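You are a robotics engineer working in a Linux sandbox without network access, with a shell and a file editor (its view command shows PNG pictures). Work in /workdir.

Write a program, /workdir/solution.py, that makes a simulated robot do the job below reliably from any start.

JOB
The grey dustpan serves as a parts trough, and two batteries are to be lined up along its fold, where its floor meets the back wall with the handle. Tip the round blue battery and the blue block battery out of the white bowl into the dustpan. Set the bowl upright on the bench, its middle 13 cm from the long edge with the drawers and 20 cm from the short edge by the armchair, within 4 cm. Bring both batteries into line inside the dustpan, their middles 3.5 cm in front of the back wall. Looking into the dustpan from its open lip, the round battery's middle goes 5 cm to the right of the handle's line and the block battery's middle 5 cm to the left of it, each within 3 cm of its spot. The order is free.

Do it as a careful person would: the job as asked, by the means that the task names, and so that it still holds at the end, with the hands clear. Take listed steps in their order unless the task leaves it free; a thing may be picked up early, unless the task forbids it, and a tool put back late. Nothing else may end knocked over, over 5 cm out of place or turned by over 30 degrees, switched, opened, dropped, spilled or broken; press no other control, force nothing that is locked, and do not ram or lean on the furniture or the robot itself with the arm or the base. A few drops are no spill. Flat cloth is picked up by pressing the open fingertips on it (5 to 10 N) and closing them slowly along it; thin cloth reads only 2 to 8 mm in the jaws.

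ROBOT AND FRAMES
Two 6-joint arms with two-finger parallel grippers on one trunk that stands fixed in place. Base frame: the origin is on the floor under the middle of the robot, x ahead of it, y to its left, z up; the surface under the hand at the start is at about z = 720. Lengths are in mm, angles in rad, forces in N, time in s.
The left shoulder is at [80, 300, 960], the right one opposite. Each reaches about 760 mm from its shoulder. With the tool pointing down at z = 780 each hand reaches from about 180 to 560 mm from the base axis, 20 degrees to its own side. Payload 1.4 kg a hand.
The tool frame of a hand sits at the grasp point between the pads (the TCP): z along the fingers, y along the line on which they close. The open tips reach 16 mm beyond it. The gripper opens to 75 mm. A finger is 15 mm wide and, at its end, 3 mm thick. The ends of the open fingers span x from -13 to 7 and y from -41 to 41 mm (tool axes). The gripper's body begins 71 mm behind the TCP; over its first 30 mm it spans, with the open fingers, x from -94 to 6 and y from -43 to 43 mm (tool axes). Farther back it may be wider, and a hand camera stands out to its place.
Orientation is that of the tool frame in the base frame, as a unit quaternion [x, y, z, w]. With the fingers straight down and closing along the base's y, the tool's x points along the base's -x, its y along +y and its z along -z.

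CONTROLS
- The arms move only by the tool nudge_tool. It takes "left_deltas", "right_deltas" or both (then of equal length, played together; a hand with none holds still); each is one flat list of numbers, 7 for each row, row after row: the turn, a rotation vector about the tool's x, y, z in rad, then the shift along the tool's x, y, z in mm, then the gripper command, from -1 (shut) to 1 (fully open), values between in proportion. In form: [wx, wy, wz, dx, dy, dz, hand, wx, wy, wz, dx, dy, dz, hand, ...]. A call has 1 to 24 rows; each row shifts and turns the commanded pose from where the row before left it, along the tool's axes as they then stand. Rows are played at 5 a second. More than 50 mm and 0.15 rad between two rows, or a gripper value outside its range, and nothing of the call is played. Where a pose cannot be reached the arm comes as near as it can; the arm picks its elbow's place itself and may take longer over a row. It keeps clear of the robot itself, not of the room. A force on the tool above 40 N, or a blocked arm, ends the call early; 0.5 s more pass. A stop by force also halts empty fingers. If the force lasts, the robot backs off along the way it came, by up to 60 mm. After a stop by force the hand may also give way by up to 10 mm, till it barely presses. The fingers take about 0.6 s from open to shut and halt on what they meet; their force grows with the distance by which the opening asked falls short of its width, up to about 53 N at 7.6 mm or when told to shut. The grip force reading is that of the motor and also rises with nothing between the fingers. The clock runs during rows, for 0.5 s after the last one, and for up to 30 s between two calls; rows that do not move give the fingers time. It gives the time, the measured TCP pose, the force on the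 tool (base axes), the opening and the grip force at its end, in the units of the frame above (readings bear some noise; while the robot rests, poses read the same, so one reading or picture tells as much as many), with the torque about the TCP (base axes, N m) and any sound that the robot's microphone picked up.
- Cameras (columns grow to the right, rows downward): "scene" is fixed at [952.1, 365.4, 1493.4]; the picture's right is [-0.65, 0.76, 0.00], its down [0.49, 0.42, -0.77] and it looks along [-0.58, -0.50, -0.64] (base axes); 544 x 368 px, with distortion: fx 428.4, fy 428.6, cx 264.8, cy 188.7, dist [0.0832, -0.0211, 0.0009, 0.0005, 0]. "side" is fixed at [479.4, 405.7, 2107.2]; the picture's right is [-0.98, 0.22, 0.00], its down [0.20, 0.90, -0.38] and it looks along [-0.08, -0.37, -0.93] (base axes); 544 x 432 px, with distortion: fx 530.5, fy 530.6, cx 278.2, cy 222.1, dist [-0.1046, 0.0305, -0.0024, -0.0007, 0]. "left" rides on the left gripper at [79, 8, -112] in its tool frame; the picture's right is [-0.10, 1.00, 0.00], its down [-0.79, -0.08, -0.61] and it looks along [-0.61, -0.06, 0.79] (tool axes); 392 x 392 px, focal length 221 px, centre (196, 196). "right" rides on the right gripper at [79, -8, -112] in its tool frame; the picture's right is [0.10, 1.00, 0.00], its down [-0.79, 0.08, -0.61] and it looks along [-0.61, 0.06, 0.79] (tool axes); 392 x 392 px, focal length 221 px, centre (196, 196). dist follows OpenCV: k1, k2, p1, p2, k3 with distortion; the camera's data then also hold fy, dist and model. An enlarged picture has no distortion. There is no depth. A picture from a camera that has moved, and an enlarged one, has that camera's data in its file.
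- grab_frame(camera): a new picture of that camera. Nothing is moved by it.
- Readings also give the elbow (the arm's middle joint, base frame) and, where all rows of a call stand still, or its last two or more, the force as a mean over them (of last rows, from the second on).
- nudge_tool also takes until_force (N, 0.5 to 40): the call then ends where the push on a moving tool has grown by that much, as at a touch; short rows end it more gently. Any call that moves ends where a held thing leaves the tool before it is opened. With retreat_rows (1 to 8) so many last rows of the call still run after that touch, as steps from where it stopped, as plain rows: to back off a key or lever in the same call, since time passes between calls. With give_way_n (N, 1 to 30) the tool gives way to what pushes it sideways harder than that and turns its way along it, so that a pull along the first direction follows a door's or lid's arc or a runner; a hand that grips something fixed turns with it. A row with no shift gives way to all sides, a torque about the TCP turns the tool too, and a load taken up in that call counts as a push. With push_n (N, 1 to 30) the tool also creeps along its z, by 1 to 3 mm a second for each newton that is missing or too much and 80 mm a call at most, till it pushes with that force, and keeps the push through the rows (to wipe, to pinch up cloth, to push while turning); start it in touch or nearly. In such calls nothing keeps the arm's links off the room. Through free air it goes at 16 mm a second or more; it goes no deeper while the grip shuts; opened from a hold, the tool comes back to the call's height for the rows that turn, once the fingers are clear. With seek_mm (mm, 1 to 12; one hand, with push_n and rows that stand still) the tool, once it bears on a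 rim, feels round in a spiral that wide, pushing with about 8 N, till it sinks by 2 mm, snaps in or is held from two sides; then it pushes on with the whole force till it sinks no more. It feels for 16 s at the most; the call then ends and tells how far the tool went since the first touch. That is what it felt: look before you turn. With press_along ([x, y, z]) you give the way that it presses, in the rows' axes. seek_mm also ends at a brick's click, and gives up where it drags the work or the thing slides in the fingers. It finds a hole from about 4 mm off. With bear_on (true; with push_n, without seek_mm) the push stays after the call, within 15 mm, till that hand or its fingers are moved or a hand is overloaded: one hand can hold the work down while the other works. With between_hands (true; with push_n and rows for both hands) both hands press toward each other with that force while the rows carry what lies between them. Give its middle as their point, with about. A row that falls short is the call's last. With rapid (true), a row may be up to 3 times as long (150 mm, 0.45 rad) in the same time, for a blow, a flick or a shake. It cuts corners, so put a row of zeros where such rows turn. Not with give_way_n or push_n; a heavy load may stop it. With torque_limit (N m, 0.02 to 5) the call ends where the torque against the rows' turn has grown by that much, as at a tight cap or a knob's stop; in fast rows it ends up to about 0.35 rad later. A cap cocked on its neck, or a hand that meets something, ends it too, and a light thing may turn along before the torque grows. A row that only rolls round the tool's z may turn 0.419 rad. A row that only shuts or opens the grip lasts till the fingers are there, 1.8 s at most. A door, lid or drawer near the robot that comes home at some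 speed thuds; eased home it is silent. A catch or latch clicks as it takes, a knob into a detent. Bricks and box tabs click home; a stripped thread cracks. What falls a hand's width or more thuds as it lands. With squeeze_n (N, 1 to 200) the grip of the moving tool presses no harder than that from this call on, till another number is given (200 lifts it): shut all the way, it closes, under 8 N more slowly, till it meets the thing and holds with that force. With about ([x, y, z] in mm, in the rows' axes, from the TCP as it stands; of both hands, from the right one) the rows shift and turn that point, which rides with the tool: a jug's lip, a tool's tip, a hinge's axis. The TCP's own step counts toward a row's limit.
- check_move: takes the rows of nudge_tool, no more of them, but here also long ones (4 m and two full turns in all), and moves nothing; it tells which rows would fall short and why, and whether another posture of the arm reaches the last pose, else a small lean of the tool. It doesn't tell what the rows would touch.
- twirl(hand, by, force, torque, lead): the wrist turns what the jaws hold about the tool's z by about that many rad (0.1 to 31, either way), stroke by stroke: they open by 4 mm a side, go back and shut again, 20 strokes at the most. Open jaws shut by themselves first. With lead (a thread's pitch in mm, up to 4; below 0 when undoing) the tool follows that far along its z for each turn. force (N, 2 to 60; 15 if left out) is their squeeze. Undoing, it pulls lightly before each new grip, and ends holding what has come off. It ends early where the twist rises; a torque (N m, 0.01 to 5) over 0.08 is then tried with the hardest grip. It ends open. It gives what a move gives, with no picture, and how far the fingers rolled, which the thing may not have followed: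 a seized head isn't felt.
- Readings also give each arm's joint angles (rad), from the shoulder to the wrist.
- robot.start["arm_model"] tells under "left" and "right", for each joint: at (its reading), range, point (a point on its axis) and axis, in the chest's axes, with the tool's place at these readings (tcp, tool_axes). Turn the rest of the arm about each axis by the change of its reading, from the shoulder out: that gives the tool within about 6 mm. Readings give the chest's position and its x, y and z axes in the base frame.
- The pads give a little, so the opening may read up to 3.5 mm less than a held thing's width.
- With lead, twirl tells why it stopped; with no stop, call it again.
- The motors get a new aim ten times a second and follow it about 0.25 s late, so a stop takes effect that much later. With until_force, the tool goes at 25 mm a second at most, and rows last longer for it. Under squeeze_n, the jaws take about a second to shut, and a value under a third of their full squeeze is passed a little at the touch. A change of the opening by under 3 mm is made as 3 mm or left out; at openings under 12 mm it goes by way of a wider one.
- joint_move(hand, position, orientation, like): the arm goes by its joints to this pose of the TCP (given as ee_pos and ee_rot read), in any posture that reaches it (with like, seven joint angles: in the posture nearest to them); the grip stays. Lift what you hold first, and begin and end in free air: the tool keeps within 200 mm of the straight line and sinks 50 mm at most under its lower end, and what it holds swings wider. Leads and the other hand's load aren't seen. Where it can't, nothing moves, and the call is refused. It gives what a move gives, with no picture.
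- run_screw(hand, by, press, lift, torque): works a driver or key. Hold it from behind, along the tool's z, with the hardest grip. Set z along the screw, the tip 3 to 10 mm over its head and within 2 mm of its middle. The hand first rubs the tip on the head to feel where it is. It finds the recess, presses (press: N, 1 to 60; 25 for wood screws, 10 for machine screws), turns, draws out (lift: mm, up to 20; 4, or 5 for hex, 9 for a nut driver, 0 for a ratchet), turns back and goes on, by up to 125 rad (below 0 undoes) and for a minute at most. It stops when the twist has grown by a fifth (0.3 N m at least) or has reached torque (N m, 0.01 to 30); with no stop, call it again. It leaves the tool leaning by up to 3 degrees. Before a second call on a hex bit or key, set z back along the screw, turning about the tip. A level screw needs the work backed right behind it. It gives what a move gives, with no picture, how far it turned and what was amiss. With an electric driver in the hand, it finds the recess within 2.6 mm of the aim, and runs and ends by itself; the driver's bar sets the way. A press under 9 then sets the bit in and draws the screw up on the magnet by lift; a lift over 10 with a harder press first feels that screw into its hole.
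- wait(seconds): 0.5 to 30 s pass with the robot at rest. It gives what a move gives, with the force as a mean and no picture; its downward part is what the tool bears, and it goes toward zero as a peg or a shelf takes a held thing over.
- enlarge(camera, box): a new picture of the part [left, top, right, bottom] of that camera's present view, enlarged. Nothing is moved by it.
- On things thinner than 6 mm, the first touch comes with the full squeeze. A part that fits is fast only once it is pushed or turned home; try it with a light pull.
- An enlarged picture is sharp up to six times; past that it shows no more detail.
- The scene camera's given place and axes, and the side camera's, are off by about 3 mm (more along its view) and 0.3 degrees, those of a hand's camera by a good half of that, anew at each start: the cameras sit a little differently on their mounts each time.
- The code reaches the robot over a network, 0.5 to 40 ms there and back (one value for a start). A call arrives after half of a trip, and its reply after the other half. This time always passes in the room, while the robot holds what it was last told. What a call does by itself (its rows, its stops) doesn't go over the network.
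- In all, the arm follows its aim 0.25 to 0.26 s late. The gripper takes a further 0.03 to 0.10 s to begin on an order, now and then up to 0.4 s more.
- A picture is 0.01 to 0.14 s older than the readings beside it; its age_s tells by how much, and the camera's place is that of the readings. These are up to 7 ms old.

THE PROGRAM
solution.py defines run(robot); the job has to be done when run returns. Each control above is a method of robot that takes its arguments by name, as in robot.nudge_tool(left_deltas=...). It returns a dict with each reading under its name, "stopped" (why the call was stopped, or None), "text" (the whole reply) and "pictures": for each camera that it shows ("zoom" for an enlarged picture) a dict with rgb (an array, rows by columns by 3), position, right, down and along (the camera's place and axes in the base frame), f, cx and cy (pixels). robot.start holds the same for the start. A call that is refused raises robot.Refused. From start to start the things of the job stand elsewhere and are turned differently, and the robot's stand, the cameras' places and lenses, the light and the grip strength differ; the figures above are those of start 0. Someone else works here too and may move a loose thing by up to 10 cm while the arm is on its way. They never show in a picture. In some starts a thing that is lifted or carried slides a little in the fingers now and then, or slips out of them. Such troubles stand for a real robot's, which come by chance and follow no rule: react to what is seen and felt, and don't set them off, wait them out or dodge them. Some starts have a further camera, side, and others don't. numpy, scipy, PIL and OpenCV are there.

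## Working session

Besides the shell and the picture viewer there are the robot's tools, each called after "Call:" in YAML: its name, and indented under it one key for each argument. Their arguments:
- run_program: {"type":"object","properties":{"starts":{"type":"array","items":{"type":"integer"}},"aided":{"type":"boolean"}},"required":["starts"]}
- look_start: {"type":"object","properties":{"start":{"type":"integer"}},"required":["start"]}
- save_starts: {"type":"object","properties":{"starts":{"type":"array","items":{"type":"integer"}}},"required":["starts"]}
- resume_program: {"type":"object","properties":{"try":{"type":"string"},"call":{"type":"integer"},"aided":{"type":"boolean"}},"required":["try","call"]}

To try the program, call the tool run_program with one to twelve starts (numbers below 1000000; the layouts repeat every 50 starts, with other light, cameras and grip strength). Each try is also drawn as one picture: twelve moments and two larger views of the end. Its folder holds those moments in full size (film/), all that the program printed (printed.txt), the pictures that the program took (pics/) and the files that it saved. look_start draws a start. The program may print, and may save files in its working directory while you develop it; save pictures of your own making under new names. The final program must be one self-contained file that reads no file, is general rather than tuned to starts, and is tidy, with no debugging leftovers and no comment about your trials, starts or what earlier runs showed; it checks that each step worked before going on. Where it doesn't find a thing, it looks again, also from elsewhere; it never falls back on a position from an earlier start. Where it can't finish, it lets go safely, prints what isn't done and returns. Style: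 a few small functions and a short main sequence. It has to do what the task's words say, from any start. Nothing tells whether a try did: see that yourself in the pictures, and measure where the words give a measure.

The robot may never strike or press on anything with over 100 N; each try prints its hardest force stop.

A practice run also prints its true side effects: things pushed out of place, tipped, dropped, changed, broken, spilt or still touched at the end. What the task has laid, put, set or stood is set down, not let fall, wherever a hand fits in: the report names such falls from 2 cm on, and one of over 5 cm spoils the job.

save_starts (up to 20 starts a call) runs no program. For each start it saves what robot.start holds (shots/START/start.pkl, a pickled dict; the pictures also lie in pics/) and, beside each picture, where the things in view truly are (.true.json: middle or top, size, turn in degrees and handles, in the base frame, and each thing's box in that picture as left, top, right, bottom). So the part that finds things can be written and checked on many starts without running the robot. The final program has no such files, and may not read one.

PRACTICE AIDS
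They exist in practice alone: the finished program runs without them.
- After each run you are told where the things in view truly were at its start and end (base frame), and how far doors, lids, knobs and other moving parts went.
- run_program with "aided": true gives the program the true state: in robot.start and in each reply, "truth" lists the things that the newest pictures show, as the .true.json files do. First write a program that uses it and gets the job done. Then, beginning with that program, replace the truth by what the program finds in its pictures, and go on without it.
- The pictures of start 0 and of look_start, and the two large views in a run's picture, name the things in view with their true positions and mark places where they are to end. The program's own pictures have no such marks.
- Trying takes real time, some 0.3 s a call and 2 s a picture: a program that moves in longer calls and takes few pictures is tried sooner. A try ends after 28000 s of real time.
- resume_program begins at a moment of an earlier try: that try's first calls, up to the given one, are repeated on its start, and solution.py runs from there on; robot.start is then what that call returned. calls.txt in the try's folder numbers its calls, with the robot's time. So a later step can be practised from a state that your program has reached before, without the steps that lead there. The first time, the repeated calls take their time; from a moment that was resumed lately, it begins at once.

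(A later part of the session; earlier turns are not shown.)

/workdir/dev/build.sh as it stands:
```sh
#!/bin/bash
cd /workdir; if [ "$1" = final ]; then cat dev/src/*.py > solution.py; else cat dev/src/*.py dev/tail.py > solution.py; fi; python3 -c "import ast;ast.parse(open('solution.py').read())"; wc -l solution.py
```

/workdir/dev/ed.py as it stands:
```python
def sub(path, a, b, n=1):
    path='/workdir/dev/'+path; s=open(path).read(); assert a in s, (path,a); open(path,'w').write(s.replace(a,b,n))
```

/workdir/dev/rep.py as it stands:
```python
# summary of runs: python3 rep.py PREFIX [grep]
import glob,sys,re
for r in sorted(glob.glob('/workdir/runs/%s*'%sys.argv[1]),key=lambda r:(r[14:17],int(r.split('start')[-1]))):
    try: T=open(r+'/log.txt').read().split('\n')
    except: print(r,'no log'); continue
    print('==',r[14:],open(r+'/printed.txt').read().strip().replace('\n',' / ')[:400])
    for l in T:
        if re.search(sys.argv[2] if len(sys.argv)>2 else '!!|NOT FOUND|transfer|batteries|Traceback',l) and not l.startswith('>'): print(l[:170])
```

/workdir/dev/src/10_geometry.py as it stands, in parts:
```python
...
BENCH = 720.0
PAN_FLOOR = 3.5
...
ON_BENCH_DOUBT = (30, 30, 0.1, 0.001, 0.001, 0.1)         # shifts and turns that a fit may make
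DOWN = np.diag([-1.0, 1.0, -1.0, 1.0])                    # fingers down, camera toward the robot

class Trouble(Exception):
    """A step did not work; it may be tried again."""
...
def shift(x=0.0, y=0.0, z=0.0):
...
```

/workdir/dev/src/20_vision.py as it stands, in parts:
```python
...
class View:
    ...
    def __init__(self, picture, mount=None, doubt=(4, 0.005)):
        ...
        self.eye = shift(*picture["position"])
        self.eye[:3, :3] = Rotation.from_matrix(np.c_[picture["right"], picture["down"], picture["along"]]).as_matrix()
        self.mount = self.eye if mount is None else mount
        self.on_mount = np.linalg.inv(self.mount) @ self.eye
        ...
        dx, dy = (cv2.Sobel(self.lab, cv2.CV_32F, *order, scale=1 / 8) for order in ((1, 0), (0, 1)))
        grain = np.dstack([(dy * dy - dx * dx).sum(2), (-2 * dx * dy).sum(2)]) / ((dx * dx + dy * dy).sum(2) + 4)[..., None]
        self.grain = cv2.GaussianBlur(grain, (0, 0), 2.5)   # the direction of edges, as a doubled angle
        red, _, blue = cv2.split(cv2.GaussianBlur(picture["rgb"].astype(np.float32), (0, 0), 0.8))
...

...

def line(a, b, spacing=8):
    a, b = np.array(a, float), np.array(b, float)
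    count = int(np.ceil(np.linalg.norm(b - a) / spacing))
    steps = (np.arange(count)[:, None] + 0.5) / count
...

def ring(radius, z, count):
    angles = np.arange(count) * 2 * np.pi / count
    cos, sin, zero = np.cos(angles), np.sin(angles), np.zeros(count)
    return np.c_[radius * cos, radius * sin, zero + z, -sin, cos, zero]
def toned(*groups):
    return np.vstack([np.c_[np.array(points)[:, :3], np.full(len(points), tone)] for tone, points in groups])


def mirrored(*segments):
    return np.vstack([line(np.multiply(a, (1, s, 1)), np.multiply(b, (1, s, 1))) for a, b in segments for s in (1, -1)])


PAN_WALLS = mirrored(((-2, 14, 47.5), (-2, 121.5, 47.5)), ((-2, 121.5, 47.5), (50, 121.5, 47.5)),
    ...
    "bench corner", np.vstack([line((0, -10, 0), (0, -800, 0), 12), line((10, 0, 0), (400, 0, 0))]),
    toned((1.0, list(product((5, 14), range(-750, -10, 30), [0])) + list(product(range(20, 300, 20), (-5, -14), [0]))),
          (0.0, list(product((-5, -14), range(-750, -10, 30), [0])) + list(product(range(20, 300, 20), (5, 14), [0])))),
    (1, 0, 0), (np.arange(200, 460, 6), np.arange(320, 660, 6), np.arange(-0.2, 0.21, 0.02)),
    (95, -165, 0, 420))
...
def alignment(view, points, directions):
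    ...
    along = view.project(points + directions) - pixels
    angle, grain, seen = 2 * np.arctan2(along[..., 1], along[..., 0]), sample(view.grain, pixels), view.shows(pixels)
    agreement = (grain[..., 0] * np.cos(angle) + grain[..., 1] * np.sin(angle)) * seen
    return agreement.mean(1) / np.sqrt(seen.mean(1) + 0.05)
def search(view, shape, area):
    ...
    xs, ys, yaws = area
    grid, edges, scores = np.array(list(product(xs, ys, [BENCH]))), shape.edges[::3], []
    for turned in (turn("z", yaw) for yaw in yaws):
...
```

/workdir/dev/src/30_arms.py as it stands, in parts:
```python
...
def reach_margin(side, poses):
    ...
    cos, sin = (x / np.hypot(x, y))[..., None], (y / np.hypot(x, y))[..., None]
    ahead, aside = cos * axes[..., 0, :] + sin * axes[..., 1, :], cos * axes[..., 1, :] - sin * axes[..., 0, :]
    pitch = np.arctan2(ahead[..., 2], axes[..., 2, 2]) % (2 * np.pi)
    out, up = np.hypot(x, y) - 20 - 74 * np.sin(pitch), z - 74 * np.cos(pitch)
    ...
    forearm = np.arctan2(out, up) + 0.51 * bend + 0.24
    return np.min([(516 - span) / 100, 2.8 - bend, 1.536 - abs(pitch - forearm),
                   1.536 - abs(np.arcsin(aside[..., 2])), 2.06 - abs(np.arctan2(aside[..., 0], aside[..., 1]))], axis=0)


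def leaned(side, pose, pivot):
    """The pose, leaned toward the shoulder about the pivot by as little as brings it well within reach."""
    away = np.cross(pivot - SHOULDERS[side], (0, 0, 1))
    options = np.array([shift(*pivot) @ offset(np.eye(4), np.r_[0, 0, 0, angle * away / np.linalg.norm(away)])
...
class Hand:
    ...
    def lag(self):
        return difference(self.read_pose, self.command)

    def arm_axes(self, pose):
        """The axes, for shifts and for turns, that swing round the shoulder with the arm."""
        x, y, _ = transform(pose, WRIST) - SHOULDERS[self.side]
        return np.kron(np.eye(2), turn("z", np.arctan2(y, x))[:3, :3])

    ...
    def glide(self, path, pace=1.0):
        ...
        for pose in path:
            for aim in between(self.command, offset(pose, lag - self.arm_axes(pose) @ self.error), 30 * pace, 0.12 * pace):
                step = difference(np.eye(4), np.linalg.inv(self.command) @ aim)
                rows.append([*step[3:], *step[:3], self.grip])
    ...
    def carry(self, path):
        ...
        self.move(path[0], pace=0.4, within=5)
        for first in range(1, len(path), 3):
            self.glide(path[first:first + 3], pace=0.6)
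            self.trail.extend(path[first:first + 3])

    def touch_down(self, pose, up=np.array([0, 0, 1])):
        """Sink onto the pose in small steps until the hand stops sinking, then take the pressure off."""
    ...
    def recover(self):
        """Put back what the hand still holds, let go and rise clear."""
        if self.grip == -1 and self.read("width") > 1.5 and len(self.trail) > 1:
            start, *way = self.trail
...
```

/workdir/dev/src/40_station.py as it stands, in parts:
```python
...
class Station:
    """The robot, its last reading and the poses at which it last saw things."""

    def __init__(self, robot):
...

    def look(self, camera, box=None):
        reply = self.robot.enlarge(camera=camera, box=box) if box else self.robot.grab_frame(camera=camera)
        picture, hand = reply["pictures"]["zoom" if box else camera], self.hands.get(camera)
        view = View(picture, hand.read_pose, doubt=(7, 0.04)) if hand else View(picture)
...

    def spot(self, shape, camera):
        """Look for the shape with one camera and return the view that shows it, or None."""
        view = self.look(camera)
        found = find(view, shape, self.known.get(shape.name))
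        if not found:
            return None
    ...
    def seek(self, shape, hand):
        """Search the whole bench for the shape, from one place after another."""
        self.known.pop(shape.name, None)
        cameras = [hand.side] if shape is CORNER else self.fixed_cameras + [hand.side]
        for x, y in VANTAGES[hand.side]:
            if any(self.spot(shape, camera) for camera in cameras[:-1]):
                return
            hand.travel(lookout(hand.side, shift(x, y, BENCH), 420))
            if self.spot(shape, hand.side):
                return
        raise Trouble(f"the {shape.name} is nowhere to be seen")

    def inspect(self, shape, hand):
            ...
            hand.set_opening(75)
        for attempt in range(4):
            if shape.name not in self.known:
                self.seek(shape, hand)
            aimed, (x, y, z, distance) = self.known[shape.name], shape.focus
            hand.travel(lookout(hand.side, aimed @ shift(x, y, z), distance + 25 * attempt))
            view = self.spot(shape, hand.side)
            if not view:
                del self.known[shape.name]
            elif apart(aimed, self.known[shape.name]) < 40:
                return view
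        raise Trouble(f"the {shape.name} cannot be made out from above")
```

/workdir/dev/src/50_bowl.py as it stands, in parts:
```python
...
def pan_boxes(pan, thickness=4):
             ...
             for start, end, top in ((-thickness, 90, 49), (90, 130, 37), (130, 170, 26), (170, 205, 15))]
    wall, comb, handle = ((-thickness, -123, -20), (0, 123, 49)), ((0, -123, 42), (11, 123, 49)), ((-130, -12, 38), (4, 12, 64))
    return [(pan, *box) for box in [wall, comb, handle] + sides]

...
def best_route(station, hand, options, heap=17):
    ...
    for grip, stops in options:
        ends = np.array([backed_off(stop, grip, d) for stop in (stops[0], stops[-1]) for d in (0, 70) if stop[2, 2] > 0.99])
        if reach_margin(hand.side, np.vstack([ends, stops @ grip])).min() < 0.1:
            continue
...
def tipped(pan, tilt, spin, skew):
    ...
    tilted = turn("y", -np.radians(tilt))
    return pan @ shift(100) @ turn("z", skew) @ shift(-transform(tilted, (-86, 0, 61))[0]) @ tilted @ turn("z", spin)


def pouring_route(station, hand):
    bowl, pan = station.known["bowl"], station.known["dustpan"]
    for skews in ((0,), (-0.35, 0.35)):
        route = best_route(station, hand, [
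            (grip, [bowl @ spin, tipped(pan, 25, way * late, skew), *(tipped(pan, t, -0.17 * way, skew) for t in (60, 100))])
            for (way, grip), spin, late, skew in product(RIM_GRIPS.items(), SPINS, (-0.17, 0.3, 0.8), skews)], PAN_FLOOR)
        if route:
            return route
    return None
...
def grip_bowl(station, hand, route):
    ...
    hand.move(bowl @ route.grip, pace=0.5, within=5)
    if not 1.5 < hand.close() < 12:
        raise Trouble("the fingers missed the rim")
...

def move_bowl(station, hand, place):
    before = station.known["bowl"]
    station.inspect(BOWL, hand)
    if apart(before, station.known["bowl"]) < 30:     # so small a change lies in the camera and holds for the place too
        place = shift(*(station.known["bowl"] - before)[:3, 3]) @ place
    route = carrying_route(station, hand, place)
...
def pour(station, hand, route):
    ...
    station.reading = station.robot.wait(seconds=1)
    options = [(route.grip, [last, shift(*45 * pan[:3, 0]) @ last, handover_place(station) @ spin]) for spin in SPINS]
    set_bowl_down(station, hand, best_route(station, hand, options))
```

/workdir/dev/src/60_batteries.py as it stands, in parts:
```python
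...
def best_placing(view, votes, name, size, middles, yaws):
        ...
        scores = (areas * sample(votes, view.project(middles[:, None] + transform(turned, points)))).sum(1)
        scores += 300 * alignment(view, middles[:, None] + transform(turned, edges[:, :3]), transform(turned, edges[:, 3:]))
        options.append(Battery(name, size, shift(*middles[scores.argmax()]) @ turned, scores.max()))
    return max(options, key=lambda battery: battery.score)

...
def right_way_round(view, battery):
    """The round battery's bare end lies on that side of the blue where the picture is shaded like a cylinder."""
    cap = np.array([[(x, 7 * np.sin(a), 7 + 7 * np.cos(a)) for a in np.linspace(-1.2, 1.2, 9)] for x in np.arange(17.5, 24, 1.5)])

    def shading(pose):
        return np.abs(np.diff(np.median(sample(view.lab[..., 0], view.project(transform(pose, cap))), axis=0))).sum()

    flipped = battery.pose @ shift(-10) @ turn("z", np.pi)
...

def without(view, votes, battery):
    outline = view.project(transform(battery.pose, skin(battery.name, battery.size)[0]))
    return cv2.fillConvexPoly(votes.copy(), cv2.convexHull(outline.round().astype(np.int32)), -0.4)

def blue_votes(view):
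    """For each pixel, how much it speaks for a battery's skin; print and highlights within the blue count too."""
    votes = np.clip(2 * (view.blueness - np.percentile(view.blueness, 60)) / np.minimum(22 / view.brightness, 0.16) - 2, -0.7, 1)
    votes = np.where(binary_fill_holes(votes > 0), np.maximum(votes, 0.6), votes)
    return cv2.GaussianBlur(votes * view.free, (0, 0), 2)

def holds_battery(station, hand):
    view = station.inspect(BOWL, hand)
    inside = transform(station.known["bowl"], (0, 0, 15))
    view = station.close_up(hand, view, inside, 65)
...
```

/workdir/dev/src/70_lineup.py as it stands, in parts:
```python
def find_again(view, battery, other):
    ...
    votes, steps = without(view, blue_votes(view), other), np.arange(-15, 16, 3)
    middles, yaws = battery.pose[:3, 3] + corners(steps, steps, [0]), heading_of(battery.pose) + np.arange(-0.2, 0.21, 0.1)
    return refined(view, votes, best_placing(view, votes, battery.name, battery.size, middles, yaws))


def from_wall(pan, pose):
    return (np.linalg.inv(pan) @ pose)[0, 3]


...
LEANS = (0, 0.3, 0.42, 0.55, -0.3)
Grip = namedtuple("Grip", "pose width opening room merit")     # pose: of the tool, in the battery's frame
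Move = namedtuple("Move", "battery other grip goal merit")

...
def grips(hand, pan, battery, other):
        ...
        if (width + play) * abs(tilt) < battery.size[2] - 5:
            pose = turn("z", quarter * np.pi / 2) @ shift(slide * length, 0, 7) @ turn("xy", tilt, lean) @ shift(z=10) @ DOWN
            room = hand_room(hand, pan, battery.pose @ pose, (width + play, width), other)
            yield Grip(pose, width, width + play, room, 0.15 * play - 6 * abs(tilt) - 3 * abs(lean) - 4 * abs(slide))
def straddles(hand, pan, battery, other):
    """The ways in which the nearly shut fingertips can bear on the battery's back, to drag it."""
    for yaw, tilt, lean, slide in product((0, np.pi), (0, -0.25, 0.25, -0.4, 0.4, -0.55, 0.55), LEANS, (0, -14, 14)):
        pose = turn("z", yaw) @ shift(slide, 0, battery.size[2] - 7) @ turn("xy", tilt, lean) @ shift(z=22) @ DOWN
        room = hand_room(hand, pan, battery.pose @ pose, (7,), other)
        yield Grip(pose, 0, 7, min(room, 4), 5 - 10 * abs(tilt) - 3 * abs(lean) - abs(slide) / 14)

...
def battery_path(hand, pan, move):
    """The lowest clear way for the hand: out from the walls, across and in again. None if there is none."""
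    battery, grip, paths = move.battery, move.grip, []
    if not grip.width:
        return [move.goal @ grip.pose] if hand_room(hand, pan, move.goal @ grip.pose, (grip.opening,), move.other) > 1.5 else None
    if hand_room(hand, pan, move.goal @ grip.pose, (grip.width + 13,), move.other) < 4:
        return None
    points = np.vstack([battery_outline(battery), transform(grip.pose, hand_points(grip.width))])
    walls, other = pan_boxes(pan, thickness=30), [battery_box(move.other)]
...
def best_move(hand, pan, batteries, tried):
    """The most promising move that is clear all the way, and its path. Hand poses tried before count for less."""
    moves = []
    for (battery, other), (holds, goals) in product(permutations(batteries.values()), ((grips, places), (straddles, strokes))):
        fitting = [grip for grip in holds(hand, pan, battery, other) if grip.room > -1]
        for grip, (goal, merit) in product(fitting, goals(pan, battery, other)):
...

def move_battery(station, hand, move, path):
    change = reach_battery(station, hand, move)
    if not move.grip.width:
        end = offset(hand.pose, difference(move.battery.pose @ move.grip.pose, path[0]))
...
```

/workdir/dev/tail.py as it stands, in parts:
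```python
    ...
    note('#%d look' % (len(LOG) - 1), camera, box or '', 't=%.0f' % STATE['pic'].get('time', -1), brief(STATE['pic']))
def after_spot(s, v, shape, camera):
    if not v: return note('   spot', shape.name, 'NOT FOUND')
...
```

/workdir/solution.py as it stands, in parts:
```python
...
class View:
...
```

```bash
cd /workdir/dev; cp -r src src_bak1; python3 - <<'E'
from ed import sub
f='src/20_vision.py'
sub(f,'''        self.eye[:3, :3] = Rotation.from_matrix(np.c_[picture["right"], picture["down"], picture["along"]]).as_matrix()
''','''        axes = np.c_[picture["right"], picture["down"], picture["along"]]
        self.eye[:3, :3] = Rotation.from_matrix(axes).as_matrix()
''')
sub(f,'''        grain = np.dstack([(dy * dy - dx * dx).sum(2), (-2 * dx * dy).sum(2)]) / ((dx * dx + dy * dy).sum(2) + 4)[..., None]
''','''        contrast = (dx * dx + dy * dy).sum(2, keepdims=True)
        grain = np.dstack([(dy * dy - dx * dx).sum(2), (-2 * dx * dy).sum(2)]) / (contrast + 4)
''')
sub(f,'''    toned((1.0, list(product((5, 14), range(-750, -10, 30), [0])) + list(product(range(20, 300, 20), (-5, -14), [0]))),
          (0.0, list(product((-5, -14), range(-750, -10, 30), [0])) + list(product(range(20, 300, 20), (5, 14), [0])))),
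''','''    toned((1.0, corners((5, 14), range(-750, -10, 30), [0])), (1.0, corners(range(20, 300, 20), (-5, -14), [0])),
          (0.0, corners((-5, -14), range(-750, -10, 30), [0])), (0.0, corners(range(20, 300, 20), (5, 14), [0]))),
''')
import re
s=open('/workdir/dev/'+f).read()
s=re.sub(r'list\(product\((.*?\[\d+\])\)\)',r'corners(\1)',s)
s=s.replace('np.array(list(product(xs, ys, [BENCH])))','corners(xs, ys, [BENCH])').replace('np.array(corners(xs, ys, [BENCH]))','corners(xs, ys, [BENCH])').replace('np.c_[np.array(points)[:, :3],','np.c_[points[:, :3],')
open('/workdir/dev/'+f,'w').write(s)
sub(f,'''def line(a, b, spacing=8):
''','''def line(a, b, spacing=8):
    """Edge points from a to b."""
''')
sub(f,'''def ring(radius, z, count):
''','''def ring(radius, z, count):
    """Edge points on a level circle."""
''')
sub(f,'''def mirrored(*segments):
    return np.vstack([line(np.multiply(a, (1, s, 1)), np.multiply(b, (1, s, 1))) for a, b in segments for s in (1, -1)])
''','''def mirrored(*segments):
    """Edge points on the segments and on their mirror images across y = 0."""
    return np.vstack([line(*np.multiply(ends, (1, sign, 1))) for ends in segments for sign in (1, -1)])
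''')
sub(f,'''    angle, grain, seen = 2 * np.arctan2(along[..., 1], along[..., 0]), sample(view.grain, pixels), view.shows(pixels)
''','''    angle = 2 * np.arctan2(along[..., 1], along[..., 0])
    grain, seen = sample(view.grain, pixels), view.shows(pixels)
''')

f='src/30_arms.py'
sub(f,'''        return difference(self.read_pose, self.command)
''','''        return difference(self.read_pose, self.command)

    @property
    def holding(self):
        return self.grip == -1 and self.read("width") > 1.2
''')
sub(f,'''            for aim in between(self.command, offset(pose, lag - self.arm_axes(pose) @ self.error), 30 * pace, 0.12 * pace):
''','''            beyond = offset(pose, lag - self.arm_axes(pose) @ self.error)
            for aim in between(self.command, beyond, 30 * pace, 0.12 * pace):
''')
sub(f,'''        for first in range(1, len(path), 3):
            self.glide(path[first:first + 3], pace=0.6)
''','''        for first in range(1, len(path), 3):
            if not self.holding:
                raise Trouble(f"the {self.side} hand has lost what it held")
            self.glide(path[first:first + 3], pace=0.6)
''')
sub(f,'''if self.grip == -1 and self.read("width") > 1.5 and len(self.trail) > 1:''','''if self.holding and len(self.trail) > 1:''')
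sub(f,'''    def touch_down(self, pose, up=np.array([0, 0, 1])):''','''    def touch_down(self, pose, up=UP):''')
sub('src/10_geometry.py','''DOWN = np.diag''','''UP = np.array([0.0, 0.0, 1.0])
DOWN = np.diag''')
sub(f,'np.cross(pivot - SHOULDERS[side], (0, 0, 1))','np.cross(pivot - SHOULDERS[side], UP)')
sub(f,'''    ahead, aside = cos * axes[..., 0, :] + sin * axes[..., 1, :], cos * axes[..., 1, :] - sin * axes[..., 0, :]
''','''    ahead = cos * axes[..., 0, :] + sin * axes[..., 1, :]
    aside = cos * axes[..., 1, :] - sin * axes[..., 0, :]
''')
sub(f,'''    return np.min([(516 - span) / 100, 2.8 - bend, 1.536 - abs(pitch - forearm),
                   1.536 - abs(np.arcsin(aside[..., 2])), 2.06 - abs(np.arctan2(aside[..., 0], aside[..., 1]))], axis=0)
''','''    yaw, roll = np.arcsin(aside[..., 2]), np.arctan2(aside[..., 0], aside[..., 1])
    return np.min([(516 - span) / 100, 2.8 - bend, 1.536 - abs(pitch - forearm), 1.536 - abs(yaw), 2.06 - abs(roll)], 0)
''')

f='src/40_station.py'
sub(f,'''    def spot(self, shape, camera):
        """Look for the shape with one camera and return the view that shows it, or None."""
        view = self.look(camera)
        found = find(view, shape, self.known.get(shape.name))
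''','''    def spot(self, shape, camera, anywhere=False):
        """Look for the shape near where it last was, or anywhere. Returns the view that shows it, or None."""
        view = self.look(camera)
        found = find(view, shape, None if anywhere else self.known[shape.name])
''')
sub(f,'''        self.known.pop(shape.name, None)
        cameras = [hand.side] if shape is CORNER else self.fixed_cameras + [hand.side]
        for x, y in VANTAGES[hand.side]:
            if any(self.spot(shape, camera) for camera in cameras[:-1]):
                return
            hand.travel(lookout(hand.side, shift(x, y, BENCH), 420))
            if self.spot(shape, hand.side):
                return
''','''        for x, y in VANTAGES[hand.side]:
            if shape is not CORNER and any(self.spot(shape, camera, anywhere=True) for camera in self.fixed_cameras):
                return
            hand.travel(lookout(hand.side, shift(x, y, BENCH), 420))
            if self.spot(shape, hand.side, anywhere=True):
                return
''')
sub(f,'''        for attempt in range(4):
            if shape.name not in self.known:
                self.seek(shape, hand)
''','''        lost = shape.name not in self.known
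        for attempt in range(4):
            if lost:
                self.seek(shape, hand)
''')
sub(f,'''            if not view:
                del self.known[shape.name]
            elif apart(aimed, self.known[shape.name]) < 40:
                return view
''','''            lost = not view
            if view and apart(aimed, self.known[shape.name]) < 40:
                return view
''')
sub(f,'''    """The robot, its last reading and the poses at which it last saw things."""
''','''    """The robot, its last reading, the poses at which it last saw things and the grips that it has tried."""
''')
sub(f,'''    def look(self, camera, box=None):
''','''    def look(self, camera, box=None):
        """A new view, enlarged if a box is given, in which the robot's own arms are left out."""
''')
sub('tail.py','def after_spot(s, v, shape, camera):','def after_spot(s, v, shape, camera, anywhere=False):')

f='src/50_bowl.py'
sub(f,'''    wall, comb, handle = ((-thickness, -123, -20), (0, 123, 49)), ((0, -123, 42), (11, 123, 49)), ((-130, -12, 38), (4, 12, 64))
''','''    wall, comb = ((-thickness, -123, -20), (0, 123, 49)), ((0, -123, 42), (11, 123, 49))
    handle = (-130, -12, 38), (4, 12, 64)
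''')
sub(f,'''        ends = np.array([backed_off(stop, grip, d) for stop in (stops[0], stops[-1]) for d in (0, 70) if stop[2, 2] > 0.99])
''','''        upright = [stop for stop in (stops[0], stops[-1]) if stop[2, 2] > 0.99]
        ends = np.array([backed_off(stop, grip, distance) for stop in upright for distance in (0, 70)])
''')
sub(f,'''    bowl, pan = station.known["bowl"], station.known["dustpan"]
    for skews in ((0,), (-0.35, 0.35)):
        route = best_route(station, hand, [
            (grip, [bowl @ spin, tipped(pan, 25, way * late, skew), *(tipped(pan, t, -0.17 * way, skew) for t in (60, 100))])
            for (way, grip), spin, late, skew in product(RIM_GRIPS.items(), SPINS, (-0.17, 0.3, 0.8), skews)], PAN_FLOOR)
        if route:
''','''    """A route that ends with the bowl tipped out: straight toward the back wall if possible, else askew."""
    bowl, pan = station.known["bowl"], station.known["dustpan"]
    for skews in ((0,), (-0.35, 0.35)):
        options = [(grip, [bowl @ spin, tipped(pan, 25, late * way, skew),
                           tipped(pan, 60, -0.17 * way, skew), tipped(pan, 100, -0.17 * way, skew)])
                   for (way, grip), spin, late, skew in product(RIM_GRIPS.items(), SPINS, (-0.17, 0.3, 0.8), skews)]
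        route = best_route(station, hand, options, heap=PAN_FLOOR)
        if route:
''')
sub(f,'''    return pan @ shift(100) @ turn("z", skew) @ shift(-transform(tilted, (-86, 0, 61))[0]) @ tilted @ turn("z", spin)
''','''    lip = transform(tilted, (-86, 0, 61))
    return pan @ shift(100) @ turn("z", skew) @ shift(-lip[0]) @ tilted @ turn("z", spin)
''')
sub(f,'''    if not 1.5 < hand.close() < 12:''','''    if hand.close() > 12 or not hand.holding:''')
sub(f,'''    if apart(before, station.known["bowl"]) < 30:     # so small a change lies in the camera and holds for the place too
''','''    if apart(before, station.known["bowl"]) < 30:     # the camera's own error, which holds for the place too
''')
sub(f,'''def move_bowl(station, hand, place):
''','''def move_bowl(station, hand, place):
    """Carry the bowl upright to the place."""
''')
sub(f,'''    options = [(route.grip, [last, shift(*45 * pan[:3, 0]) @ last, handover_place(station) @ spin]) for spin in SPINS]
''','''    drawn_back = shift(*45 * pan[:3, 0]) @ last
    options = [(route.grip, [last, drawn_back, handover_place(station) @ spin]) for spin in SPINS]
''')
E
awk 'length>120{print FILENAME":"FNR": "length}' src/*.py; grep -n "product(" src/20_vision.py
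```

```text
src/60_batteries.py:36: 124
src/60_batteries.py:51: 130
src/60_batteries.py:67: 129
src/70_lineup.py:6: 123
src/70_lineup.py:71: 125
src/70_lineup.py:117: 130
src/70_lineup.py:137: 127
210:    for x, y in product((0, -18, 18), repeat=2):
```

```bash
cd /workdir/dev; python3 - <<'E'
from ed import sub
f='src/60_batteries.py'
sub(f,'''        scores += 300 * alignment(view, middles[:, None] + transform(turned, edges[:, :3]), transform(turned, edges[:, 3:]))
''','''        scores += 300 * alignment(view, middles[:, None] + transform(turned, edges[:, :3]),
                                  transform(turned, edges[:, 3:]))
''')
sub(f,'''    cap = np.array([[(x, 7 * np.sin(a), 7 + 7 * np.cos(a)) for a in np.linspace(-1.2, 1.2, 9)] for x in np.arange(17.5, 24, 1.5)])

    def shading(pose):
        return np.abs(np.diff(np.median(sample(view.lab[..., 0], view.project(transform(pose, cap))), axis=0))).sum()
''','''    cap = np.array([[(x, 7 * np.sin(angle), 7 + 7 * np.cos(angle)) for angle in np.linspace(-1.2, 1.2, 9)]
                    for x in np.arange(17.5, 24, 1.5)])

    def shading(pose):
        lightness = sample(view.lab[..., 0], view.project(transform(pose, cap)))
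        return np.abs(np.diff(np.median(lightness, axis=0))).sum()
''')
sub(f,'''    votes = np.clip(2 * (view.blueness - np.percentile(view.blueness, 60)) / np.minimum(22 / view.brightness, 0.16) - 2, -0.7, 1)
''','''    excess = view.blueness - np.percentile(view.blueness, 60)
    votes = np.clip(2 * excess / np.minimum(22 / view.brightness, 0.16) - 2, -0.7, 1)
''')
sub(f,'''def without(view, votes, battery):
''','''def without(view, votes, battery):
    """The votes that this battery does not account for."""
''')
sub(f,'''def holds_battery(station, hand):
''','''def holds_battery(station, hand):
    """Whether there is any blue in the bowl."""
''')
f='src/70_lineup.py'
sub(f,'''    middles, yaws = battery.pose[:3, 3] + corners(steps, steps, [0]), heading_of(battery.pose) + np.arange(-0.2, 0.21, 0.1)
''','''    middles = battery.pose[:3, 3] + corners(steps, steps, [0])
    yaws = heading_of(battery.pose) + np.linspace(-0.2, 0.2, 5)
''')
sub(f,'''        room = hand_room(hand, pan, battery.pose @ pose, (7,), other)
''','''        room = hand_room(hand, pan, battery.pose @ pose, (7,), other)
''')
sub(f,'''    for yaw, tilt, lean, slide in product((0, np.pi), (0, -0.25, 0.25, -0.4, 0.4, -0.55, 0.55), LEANS, (0, -14, 14)):
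''','''    tilts = (0, -0.25, 0.25, -0.4, 0.4, -0.55, 0.55)
    for yaw, tilt, lean, slide in product((0, np.pi), tilts, LEANS, (0, -14, 14)):
''')
sub(f,'''            pose = turn("z", quarter * np.pi / 2) @ shift(slide * length, 0, 7) @ turn("xy", tilt, lean) @ shift(z=10) @ DOWN
''','''            tips = turn("z", quarter * np.pi / 2) @ shift(slide * length, 0, 7)
            pose = tips @ turn("xy", tilt, lean) @ shift(z=10) @ DOWN
''')
sub(f,'''    battery, grip, paths = move.battery, move.grip, []
    if not grip.width:
        return [move.goal @ grip.pose] if hand_room(hand, pan, move.goal @ grip.pose, (grip.opening,), move.other) > 1.5 else None
    if hand_room(hand, pan, move.goal @ grip.pose, (grip.width + 13,), move.other) < 4:
        return None
''','''    battery, grip, last, paths = move.battery, move.grip, move.goal @ move.grip.pose, []
    if not grip.width:
        return [last] if hand_room(hand, pan, last, (grip.opening,), move.other) > 1.5 else None
    if hand_room(hand, pan, last, (grip.width + 13,), move.other) < 4:
        return None
''')
sub(f,'''    moves = []
    for (battery, other), (holds, goals) in product(permutations(batteries.values()), ((grips, places), (straddles, strokes))):
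''','''    moves, ways = [], ((grips, places), (straddles, strokes))
    for (battery, other), (holds, goals) in product(permutations(batteries.values()), ways):
''')
sub(f,'''Grip = namedtuple("Grip", "pose width opening room merit")     # pose: of the tool, in the battery's frame
''','''# pose: of the tool, in the battery's frame; width: of what the fingers shut on, or 0 if they only drag it.
Grip = namedtuple("Grip", "pose width opening room merit")
''')
sub(f,'''def move_battery(station, hand, move, path):
''','''def move_battery(station, hand, move, path):
    """Drag the battery to its goal, or carry it there and set it down."""
''')
sub(f,'''def from_wall(pan, pose):
''','''def from_wall(pan, pose):
    """How far the pose lies in front of the back wall."""
''')
E
awk 'length>120{print FILENAME":"FNR": "length}' src/*.py; ./build.sh; python3 -m pyflakes ../solution.py 2>&1 | head; sed -n 1,35p src/70_lineup.py
```

```text
1217 solution.py
python3.13: No module named pyflakes


def find_again(view, battery, other):
    """The battery as a closer view shows it, near where it was and the same way round."""
    votes, steps = without(view, blue_votes(view), other), np.arange(-15, 16, 3)
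    middles = battery.pose[:3, 3] + corners(steps, steps, [0])
    yaws = heading_of(battery.pose) + np.linspace(-0.2, 0.2, 5)
    return refined(view, votes, best_placing(view, votes, battery.name, battery.size, middles, yaws))


def from_wall(pan, pose):
    """How far the pose lies in front of the back wall."""
    return (np.linalg.inv(pan) @ pose)[0, 3]


def locate_batteries(station, hand):
    """Both batteries, looked for from above, then under the comb on the back wall, then beyond the lip."""
    view, batteries = station.inspect(PAN, hand), {}
    for x, lean in ((95, 0), (95, 0.45), (200, 0)):
        middle = shift(x, 0, PAN_FLOOR)
        if not view:
            hand.travel(lookout(hand.side, station.known["dustpan"] @ middle @ turn("y", lean), 300))
            view = station.spot(PAN, hand.side) or station.look(hand.side)
        pan = station.known["dustpan"]
        batteries |= find_batteries(station.close_up(hand, view, (pan @ middle)[:3, 3], 125), pan @ middle)
        under_comb = x == 95 and not lean and any(from_wall(pan, each.pose) < 20 for each in batteries.values())
        if len(batteries) == 2 and not under_comb:
            return batteries
        view = None
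    raise Trouble("a battery is not to be seen")


# ---------------------------------------------------------------- moving the batteries

LEANS = (0, 0.3, 0.42, 0.55, -0.3)
```

```bash
cd /workdir/dev; cat > faults.py <<'E'

# ==== development only: let things go on purpose
MODES = {(423, 91): 'lift', (449, 80): 'tilt15', (457, 113): 'tilt45', (459, 116): 'tilt95', (402, 80): 'left'}
_glide2, _run2, FAULT = Hand.glide, _run, {}
def glide2(h, path, pace=1.0):
    _glide2(h, path, pace)
    if not h.holding or len(h.trail) < 2: return
    m, w = FAULT['mode'], h.read('width')
    if w > 12:
        hit = len(h.trail) > 3 and 'bat' not in FAULT
        key = 'bat'
    else:
        tilt = min(np.degrees(np.arccos((h.pose @ np.linalg.inv(FAULT['grip']))[2, 2])), 180)
        hit = 'bowl' not in FAULT and {'lift': len(h.trail) > 3, 'tilt15': tilt > 15, 'tilt45': tilt > 45, 'tilt95': tilt > 90, 'left': h.side == 'left' and len(h.trail) > 4}[m]
        key = 'bowl'
    if hit:
        FAULT[key] = 1; h.set_opening(w + 25); note('   FAULT', key); raise Trouble('slipped ' + key)
Hand.glide = glide2
_grip_bowl2 = grip_bowl
def grip_bowl(s, h, route):
    if route: FAULT['grip'] = route.grip
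    return _grip_bowl2(s, h, route)
def _run(robot):
    c = true_things(robot.start)['bowl']['centre']
    FAULT['mode'] = MODES[min(MODES, key=lambda k: abs(k[0] - c[0]) + abs(k[1] - c[1]))]; print(FAULT['mode'])
    _run2(robot)
E
./build.sh; cat faults.py >> ../solution.py
```

```text
1217 solution.py
```

Call:
run_program:
  starts: [102,104,106,110,113]
  aided: true

```text
start 102: the program ran to its end; ended at 320 s after 244 calls; force stops 0; side effects: none; picture: runs/027_start102/film.png
truly, at the start (base frame, mm): bowl middle [423.0, 91.0, 751.0], turned 7.0 degrees; dustpan middle [460.0, -258.0, 752.0], turned 90.0 degrees; aa battery middle [421.0, 111.0, 732.0], turned 7.0 degrees; dustpan top [460.0, -220.0, 725.0], turned 90.0 degrees; block battery middle [425.0, 76.0, 749.0], turned 7.0 degrees; speaker panel middle [642.0, -340.0, 732.0], turned -102.0 degrees; middle bench drawer middle [498.0, -295.0, 586.0], slid to 0.0 (shut 0.0, open 330.0); left bench drawer middle [498.0, 168.0, 586.0], slid to 0.0 (shut 0.0, open 330.0); speaker cabinet middle [715.0, -158.0, 760.0], turned -122.0 degrees; jar lid middle [786.0, -248.0, 786.0], turned -90.0 degrees; jar middle [786.0, -248.0, 754.0], turned -90.0 degrees; towel middle [703.0, -41.0, 730.0], its own corners [[802.0, 46.0, 724.0], [819.0, -102.0, 723.0], [607.0, -127.0, 723.0], [583.0, -28.0, 724.0]], 43% lying open; speaker housing middle [778.0, 155.0, 733.0], turned -150.0 degrees; nail brush middle [390.0, -720.0, 737.0], turned -105.0 degrees
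truly, at the end (base frame, mm): bowl middle [444.0, 298.0, 751.0], turned -5.0 degrees; dustpan middle [460.0, -254.0, 752.0], turned 91.0 degrees; aa battery middle [408.0, -252.0, 730.0], turned -177.0 degrees; dustpan top [459.0, -216.0, 725.0], turned 91.0 degrees; block battery middle [511.0, -268.0, 736.0], turned 91.0 degrees; speaker panel middle [642.0, -340.0, 732.0], turned -102.0 degrees; middle bench drawer middle [498.0, -295.0, 586.0], slid to 0.0 (shut 0.0, open 330.0)
truly, parts that move: middle bench drawer slides from 0 (shut) to 330 (open) mm: 0 at the start, 0 to 0 on the way, 0 at the end; left bench drawer slides from 0 (shut) to 330 (open) mm: 0 at the start, 0 to 0 on the way, 0 at the end
lift
tip_batteries: slipped bowl
line_up: slipped bat
Done.

start 104: the program ran to its end; ended at 252 s after 199 calls; force stops 0; side effects: none; picture: runs/027_start104/film.png
truly, at the start (base frame, mm): bowl middle [449.0, 80.0, 751.0], turned 23.0 degrees; dustpan middle [460.0, -258.0, 752.0], turned 90.0 degrees; aa battery middle [441.0, 98.0, 732.0], turned 23.0 degrees; dustpan top [460.0, -220.0, 725.0], turned 90.0 degrees; block battery middle [455.0, 66.0, 749.0], turned 23.0 degrees
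truly, at the end (base frame, mm): bowl middle [455.0, 284.0, 751.0], turned -20.0 degrees; dustpan middle [462.0, -261.0, 752.0], turned 90.0 degrees; aa battery middle [407.0, -262.0, 730.0], turned 179.0 degrees; dustpan top [462.0, -223.0, 725.0], turned 90.0 degrees; block battery middle [511.0, -268.0, 732.0], turned 91.0 degrees; speaker panel middle [642.0, -340.0, 732.0], turned -102.0 degrees; middle bench drawer middle [498.0, -295.0, 586.0], slid to 0.0 (shut 0.0, open 330.0)
truly, parts that move: middle bench drawer slides from 0 (shut) to 330 (open) mm: 0 at the start, 0 to 0 on the way, 0 at the end; left bench drawer slides from 0 (shut) to 330 (open) mm: 0 at the start, 0 to 0 on the way, 0 at the end
tilt15
tip_batteries: slipped bowl
line_up: slipped bat
Done.

start 106: the program ran to its end; ended at 504 s after 430 calls; force stops 0; side effects: none; picture: runs/027_start106/film.png
truly, at the start (base frame, mm): bowl middle [457.0, 113.0, 751.0], turned -174.0 degrees; dustpan middle [460.0, -258.0, 752.0], turned 90.0 degrees; aa battery middle [459.0, 93.0, 732.0], turned -174.0 degrees; dustpan top [460.0, -220.0, 725.0], turned 90.0 degrees; block battery middle [456.0, 128.0, 749.0], turned -174.0 degrees
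truly, at the end (base frame, mm): bowl middle [449.0, 282.0, 751.0], turned 102.0 degrees; dustpan middle [460.0, -258.0, 752.0], turned 90.0 degrees; aa battery middle [410.0, -266.0, 730.0], turned 1.0 degrees; dustpan top [460.0, -220.0, 725.0], turned 90.0 degrees; block battery middle [525.0, -267.0, 732.0], turned 80.0 degrees; speaker panel middle [642.0, -340.0, 732.0], turned -102.0 degrees; middle bench drawer middle [498.0, -295.0, 586.0], slid to 0.0 (shut 0.0, open 330.0)
truly, parts that move: middle bench drawer slides from 0 (shut) to 330 (open) mm: 0 at the start, 0 to 0 on the way, 0 at the end; left bench drawer slides from 0 (shut) to 330 (open) mm: 0 at the start, 0 to 0 on the way, 0 at the end
tilt45
tip_batteries: slipped bowl
line_up: slipped bat
line_up: the block battery is no longer where it was
line_up: the block battery is no longer where it was
line_up: the block battery is no longer where it was
line_up: the block battery is no longer where it was
line_up: the block battery is no longer where it was
line_up: the block battery is no longer where it was
line_up: the block battery is no longer where it was
line_up: the block battery is no longer where it was
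line_up: the block battery is no longer where it was
line_up: the block battery is no longer where it was
line_up: the block battery is no longer where it was
line_up: the block battery is no longer where it was
line_up: the block battery is no longer where it was
line_up: the block battery is no longer where it was
line_up: the block battery is no longer where it was
line_up: the block battery is no longer where it was
Not done: lining the batteries up

start 110: the program ran to its end; ended at 602 s after 438 calls; force stops 0; side effects: none; picture: runs/027_start110/film.png
truly, at the start (base frame, mm): bowl middle [459.0, 116.0, 751.0], turned 103.0 degrees; dustpan middle [460.0, -258.0, 752.0], turned 90.0 degrees; aa battery middle [439.0, 112.0, 732.0], turned 103.0 degrees; dustpan top [460.0, -220.0, 725.0], turned 90.0 degrees; block battery middle [474.0, 119.0, 749.0], turned 103.0 degrees
truly, at the end (base frame, mm): bowl middle [459.0, 287.0, 751.0], turned 91.0 degrees; dustpan middle [459.0, -262.0, 752.0], turned 90.0 degrees; aa battery middle [407.0, -269.0, 730.0], turned -1.0 degrees; dustpan top [460.0, -224.0, 725.0], turned 90.0 degrees; block battery middle [506.0, -274.0, 732.0], turned -90.0 degrees; speaker panel middle [642.0, -340.0, 732.0], turned -102.0 degrees; middle bench drawer middle [498.0, -295.0, 586.0], slid to 0.0 (shut 0.0, open 330.0)
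truly, parts that move: middle bench drawer slides from 0 (shut) to 330 (open) mm: 0 at the start, 0 to 0 on the way, 0 at the end; left bench drawer slides from 0 (shut) to 330 (open) mm: 0 at the start, 0 to 0 on the way, 0 at the end
tilt95
tip_batteries: slipped bowl
line_up: slipped bat
line_up: stopped in row 6 (right hand): the held thing left the tool; the commanded pose is now the measured one
line_up: stopped in row 4 (right hand): the held thing left the tool; the commanded pose is now the measured one
Done.

start 113: the program ran to its end; ended at 258 s after 197 calls; force stops 0; side effects: none; picture: runs/027_start113/film.png
truly, at the start (base frame, mm): bowl middle [402.0, 80.0, 751.0], turned -96.0 degrees; dustpan middle [460.0, -258.0, 752.0], turned 90.0 degrees; aa battery middle [422.0, 77.0, 732.0], turned -96.0 degrees; dustpan top [460.0, -220.0, 725.0], turned 90.0 degrees; block battery middle [387.0, 82.0, 749.0], turned -96.0 degrees
truly, at the end (base frame, mm): bowl middle [454.0, 276.0, 751.0], turned -102.0 degrees; dustpan middle [459.0, -258.0, 752.0], turned 90.0 degrees; aa battery middle [412.0, -276.0, 730.0], turned -179.0 degrees; dustpan top [459.0, -220.0, 725.0], turned 90.0 degrees; block battery middle [512.0, -261.0, 732.0], turned -90.0 degrees; speaker panel middle [642.0, -340.0, 732.0], turned -102.0 degrees; middle bench drawer middle [498.0, -295.0, 586.0], slid to 0.0 (shut 0.0, open 330.0)
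truly, parts that move: middle bench drawer slides from 0 (shut) to 330 (open) mm: 0 at the start, 0 to 0 on the way, 0 at the end; left bench drawer slides from 0 (shut) to 330 (open) mm: 0 at the start, 0 to 0 on the way, 0 at the end
left
put_bowl_away: slipped bowl
line_up: slipped bat
Done.
```

```bash
cd /workdir/dev; python3 rep.py 027_start106 'batteries|transfer|seen|!!|FAULT|^#.*look right \[' | cut -c1-150 | sed -n 3,26p; python3 rep.py 027_start110 'batteries|transfer|!!|FAULT|^> (tip|put|grip|set)|holds' | cut -c1-150
```

```text
   FAULT bowl
  !! carry slipped bowl
#14 look right [131, 18, 229, 116] t=-1 bow(450,-72,753|97,3) dus(460,-258,752|90,0) aa (443,-78,734|128,169) blo(449,-55,744|108,70)
#21 look right [141, 25, 240, 125] t=-1 bow(446,20,751|102,0) dus(460,-258,752|90,0) aa (421,-259,731|115,58) blo(524,-267,732|80,90)
#27 look right [101, 4, 293, 196] t=-1 bow(449,282,751|102,0) dus(460,-258,752|90,0) aa (421,-259,731|115,58) blo(524,-267,732|80,90)
   batteries block 18 (35,-69|-99) s=1136 round 14 (45,38|-154) s=352 true aa[42 39 11] bl[ 34 -64  12]
   transfer round w 14 o 25 room 6.2 merit 14.1 lean 0.30 -> (35,50|89) n 20 h 12
#29 look right [139, 74, 252, 187] t=-1 bow(449,282,751|102,0) dus(460,-258,752|90,0) aa (421,-259,731|115,58) blo(524,-267,732|80,90)
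   seen round (42,39|-155) s=531 true aa[42 39 11] bl[ 34 -64  12]
   FAULT bat
  !! carry slipped bat
#31 look right [95, 0, 297, 201] t=-1 bow(449,282,751|102,0) dus(460,-258,752|90,0) aa (421,-256,730|81,38) blo(524,-267,732|80,90)
   batteries block 18 (34,-69|-100) s=1161 round 14 (46,38|170) s=526 true aa[45 39 10] bl[ 34 -64  12]
   transfer round w 14 o 25 room 7.0 merit 14.8 lean 0.30 -> (35,50|89) n 15 h 12
#33 look right [140, 73, 258, 191] t=-1 bow(449,282,751|102,0) dus(460,-258,752|90,0) aa (421,-256,730|81,38) blo(524,-267,732|80,90)
   seen round (45,38|170) s=438 true aa[45 39 10] bl[ 34 -64  12]
#35 look right [98, 0, 297, 198] t=-1 bow(449,282,751|102,0) dus(460,-258,752|90,0) aa (416,-258,731|0,79) blo(525,-267,732|80,90)
   batteries block 18 (34,-69|-100) s=1169 round 14 (43,42|91) s=425 true aa[43 44 11] bl[ 34 -65  12]
   transfer block w 48 o 59 room 3.3 merit 10.9 lean 0.30 -> (35,-50|-90) n 5 h 11
#37 look right [143, 48, 269, 175] t=-1 bow(449,282,751|102,0) dus(460,-258,752|90,0) aa (416,-258,731|0,79) blo(525,-267,732|80,90)
   seen block (29,-68|-98) s=204 true aa[43 44 11] bl[ 34 -65  12]
#39 look right [93, 0, 296, 203] t=-1 bow(449,282,751|102,0) dus(460,-258,752|90,0) aa (416,-258,731|0,79) blo(525,-267,732|80,90)
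   batteries block 18 (34,-69|-100) s=1154 round 14 (44,43|90) s=425 true aa[43 44 11] bl[ 34 -65  12]
   transfer block w 48 o 59 room 3.2 merit 10.8 lean 0.30 -> (35,-50|-90) n 5 h 11
== 027_start110 tilt95 / tip_batteries: slipped bowl / line_up: slipped bat / line_up: stopped in row 6 (right hand): the held thing left the tool; th
   holds True
   FAULT bowl
  !! carry slipped bowl
   holds False
   batteries block 18 (55,8|-10) s=1242 round 14 (109,-87|28) s=608 true aa[111 -84  11] bl[54 10 12]
   transfer round w 14 o 34 room 7.0 merit 11.0 lean 0.30 -> (90,50|-90) n 24 h 11
   FAULT bat
  !! carry slipped bat
   batteries block 18 (57,7|-9) s=1281 round 14 (143,-31|3) s=552 true aa[143 -29  12] bl[54 10 12]
   transfer block w 26 o 46 room 7.0 merit 11.9 lean 0.00 -> (90,-50|-90) n 15 h 11
  !! glide stopped in row 6 (right hand): the held thing left the tool; the commanded pose is now the measured one
  !! carry stopped in row 6 (right hand): the held thing left the tool; the commanded pose is now the measured one
   batteries block 18 (64,-9|-17) s=1281 round 14 (144,-31|3) s=551 true aa[143 -29  12] bl[61 -7 12]
   transfer round w 50 o 70 room 7.0 merit 18.0 lean 0.00 -> (35,50|89) n 19 h 11
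   batteries block 18 (63,-9|-17) s=1267 round 14 (46,55|91) s=601 true aa[46 55 10] bl[61 -8 12]
   transfer block w 48 o 59 room 7.0 merit 14.6 lean 0.30 -> (35,-50|-90) n 14 h 11
   batteries block 18 (29,-33|-89) s=1297 round 14 (46,54|90) s=614 true aa[46 55 10] bl[ 28 -29  12]
   transfer block w 48 o 68 room 7.0 merit 18.0 lean 0.00 -> (35,-50|-90) n 4 h 11
  !! glide stopped in row 4 (right hand): the held thing left the tool; the commanded pose is now the measured one
  !! carry stopped in row 4 (right hand): the held thing left the tool; the commanded pose is now the measured one
   batteries block 18 (29,-66|-86) s=1314 round 14 (46,54|90) s=608 true aa[46 55 10] bl[ 30 -63  12]
   transfer block w 48 o 59 room 7.0 merit 16.6 lean 0.00 -> (35,-50|-90) n 4 h 11
   batteries block 18 (32,-51|-89) s=1306 round 14 (46,54|90) s=607 true aa[46 55 10] bl[ 31 -47  12]
   transfer round w 50 o 70 room 7.0 merit 18.0 lean 0.00 -> (35,50|89) n 4 h 11
   batteries block 18 (34,-51|-89) s=1294 round 14 (37,51|89) s=606 true aa[36 52 10] bl[ 31 -47  12]
```

```bash
cd /workdir/dev; python3 v3.py 027_start106:35 027_start106:36 027_start106:37; grep -n -A14 "transfer block w 26" ../runs/027_start110/log.txt | cut -c1-130 | tail -9; grep -n -B12 -m1 "left the tool" ../runs/027_start110/log.txt | cut -c1-130
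```

```text
336-   spot dustpan [ 454. -306.] 85.1 err [-6. -4.] [0.92 0.41 7.11] err [ 0. -3.  4.] [ 0.8 -0.9 -2.6]
337-#66 look right [133, 65, 256, 187] t=-1 bow(459,287,751|91,0) dus(460,-258,752|90,0) aa (489,-158,732|-86,142) blo(450,-247,73
338-   seen block (56,9|-10) s=1337 true aa[143 -29  12] bl[54 10 12]
339-      r t=368.4 [ 450. -249.  801.] err [-0.  1. -1.] [ 0.  0. -0.] lag [3. 2. 7.] F [-1. -0.  2.] w 45.9 m 0.69
340-      r t=369.8 [ 450. -249.  763.] err [ 0. -0. -0.] [ 0.  0. -0.] lag [3. 2. 6.] F [ 4.  2. -1.] w 45.9 m 0.80
341-      r t=370.9 [ 450. -249.  751.] err [1. 0. 0.] [-0. -0. -0.] lag [4. 2. 7.] F [-0.  0.  2.] w 45.9 m 0.84
342-      r t=371.8 [ 450. -249.  748.] err [-0. -0. -0.] [0. 0. 0.] lag [3. 2. 6.] F [-0.  0.  2.] w 45.9 m 0.85
343-      r t=372.7 [ 450. -250.  744.] err [-0.  0. -1.] [0. 0. 0.] lag [3. 2. 6.] F [-1.  1.  2.] w 45.9 m 0.86
344-      r t=373.6 [ 450. -249.  741.] err [-0. -0.  3.] [-0. -0. -0.] lag [3. 2. 8.] F [-1.  1.  3.] w 45.9 m 0.86
340-      r t=369.8 [ 450. -249.  763.] err [ 0. -0. -0.] [ 0.  0. -0.] lag [3. 2. 6.] F [ 4.  2. -1.] w 45.9 m 0.80
341-      r t=370.9 [ 450. -249.  751.] err [1. 0. 0.] [-0. -0. -0.] lag [4. 2. 7.] F [-0.  0.  2.] w 45.9 m 0.84
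342-      r t=371.8 [ 450. -249.  748.] err [-0. -0. -0.] [0. 0. 0.] lag [3. 2. 6.] F [-0.  0.  2.] w 45.9 m 0.85
343-      r t=372.7 [ 450. -250.  744.] err [-0.  0. -1.] [0. 0. 0.] lag [3. 2. 6.] F [-1.  1.  2.] w 45.9 m 0.86
344-      r t=373.6 [ 450. -249.  741.] err [-0. -0.  3.] [-0. -0. -0.] lag [3. 2. 8.] F [-1.  1.  3.] w 45.9 m 0.86
345-      r t=374.6 [ 450. -249.  740.] err [ 0. -0.  3.] [-0.  0. -0.] lag [ 3.  1. 11.] F [-2. -0.  4.] w 45.9 m 0.86
346-      r t=375.5 [ 450. -250.  748.] err [-0.  0. -5.] [-0.  0.  0.] lag [3. 2. 7.] F [-1.  0.  3.] w 45.9 m 0.86
347-   touched [-0. -0.  3.]
348-      open 0 -> 25.8
349-      r t=377.9 [ 451. -249.  750.] err [-1. -1. -6.] [-0.  0. -0.] lag [ 1.  0. -0.] F [ 3.  1. -1.] w 25.8 m 0.85
350-      r t=379.0 [ 451. -249.  750.] err [-6. -2. -6.] [-0.  1. -0.] lag [-5. -1. -6.] F [-1. -1. -2.] w 25.8 m 0.83
351-      r t=380.2 [ 451. -249.  750.] err [-1. -1. -3.] [-0.  1.  0.] lag [-6. -2. -9.] F [ 0. -0. -3.] w 25.8 m 0.83
352:  !! glide stopped in row 6 (right hand): the held thing left the tool; the commanded pose is now the measured one
```

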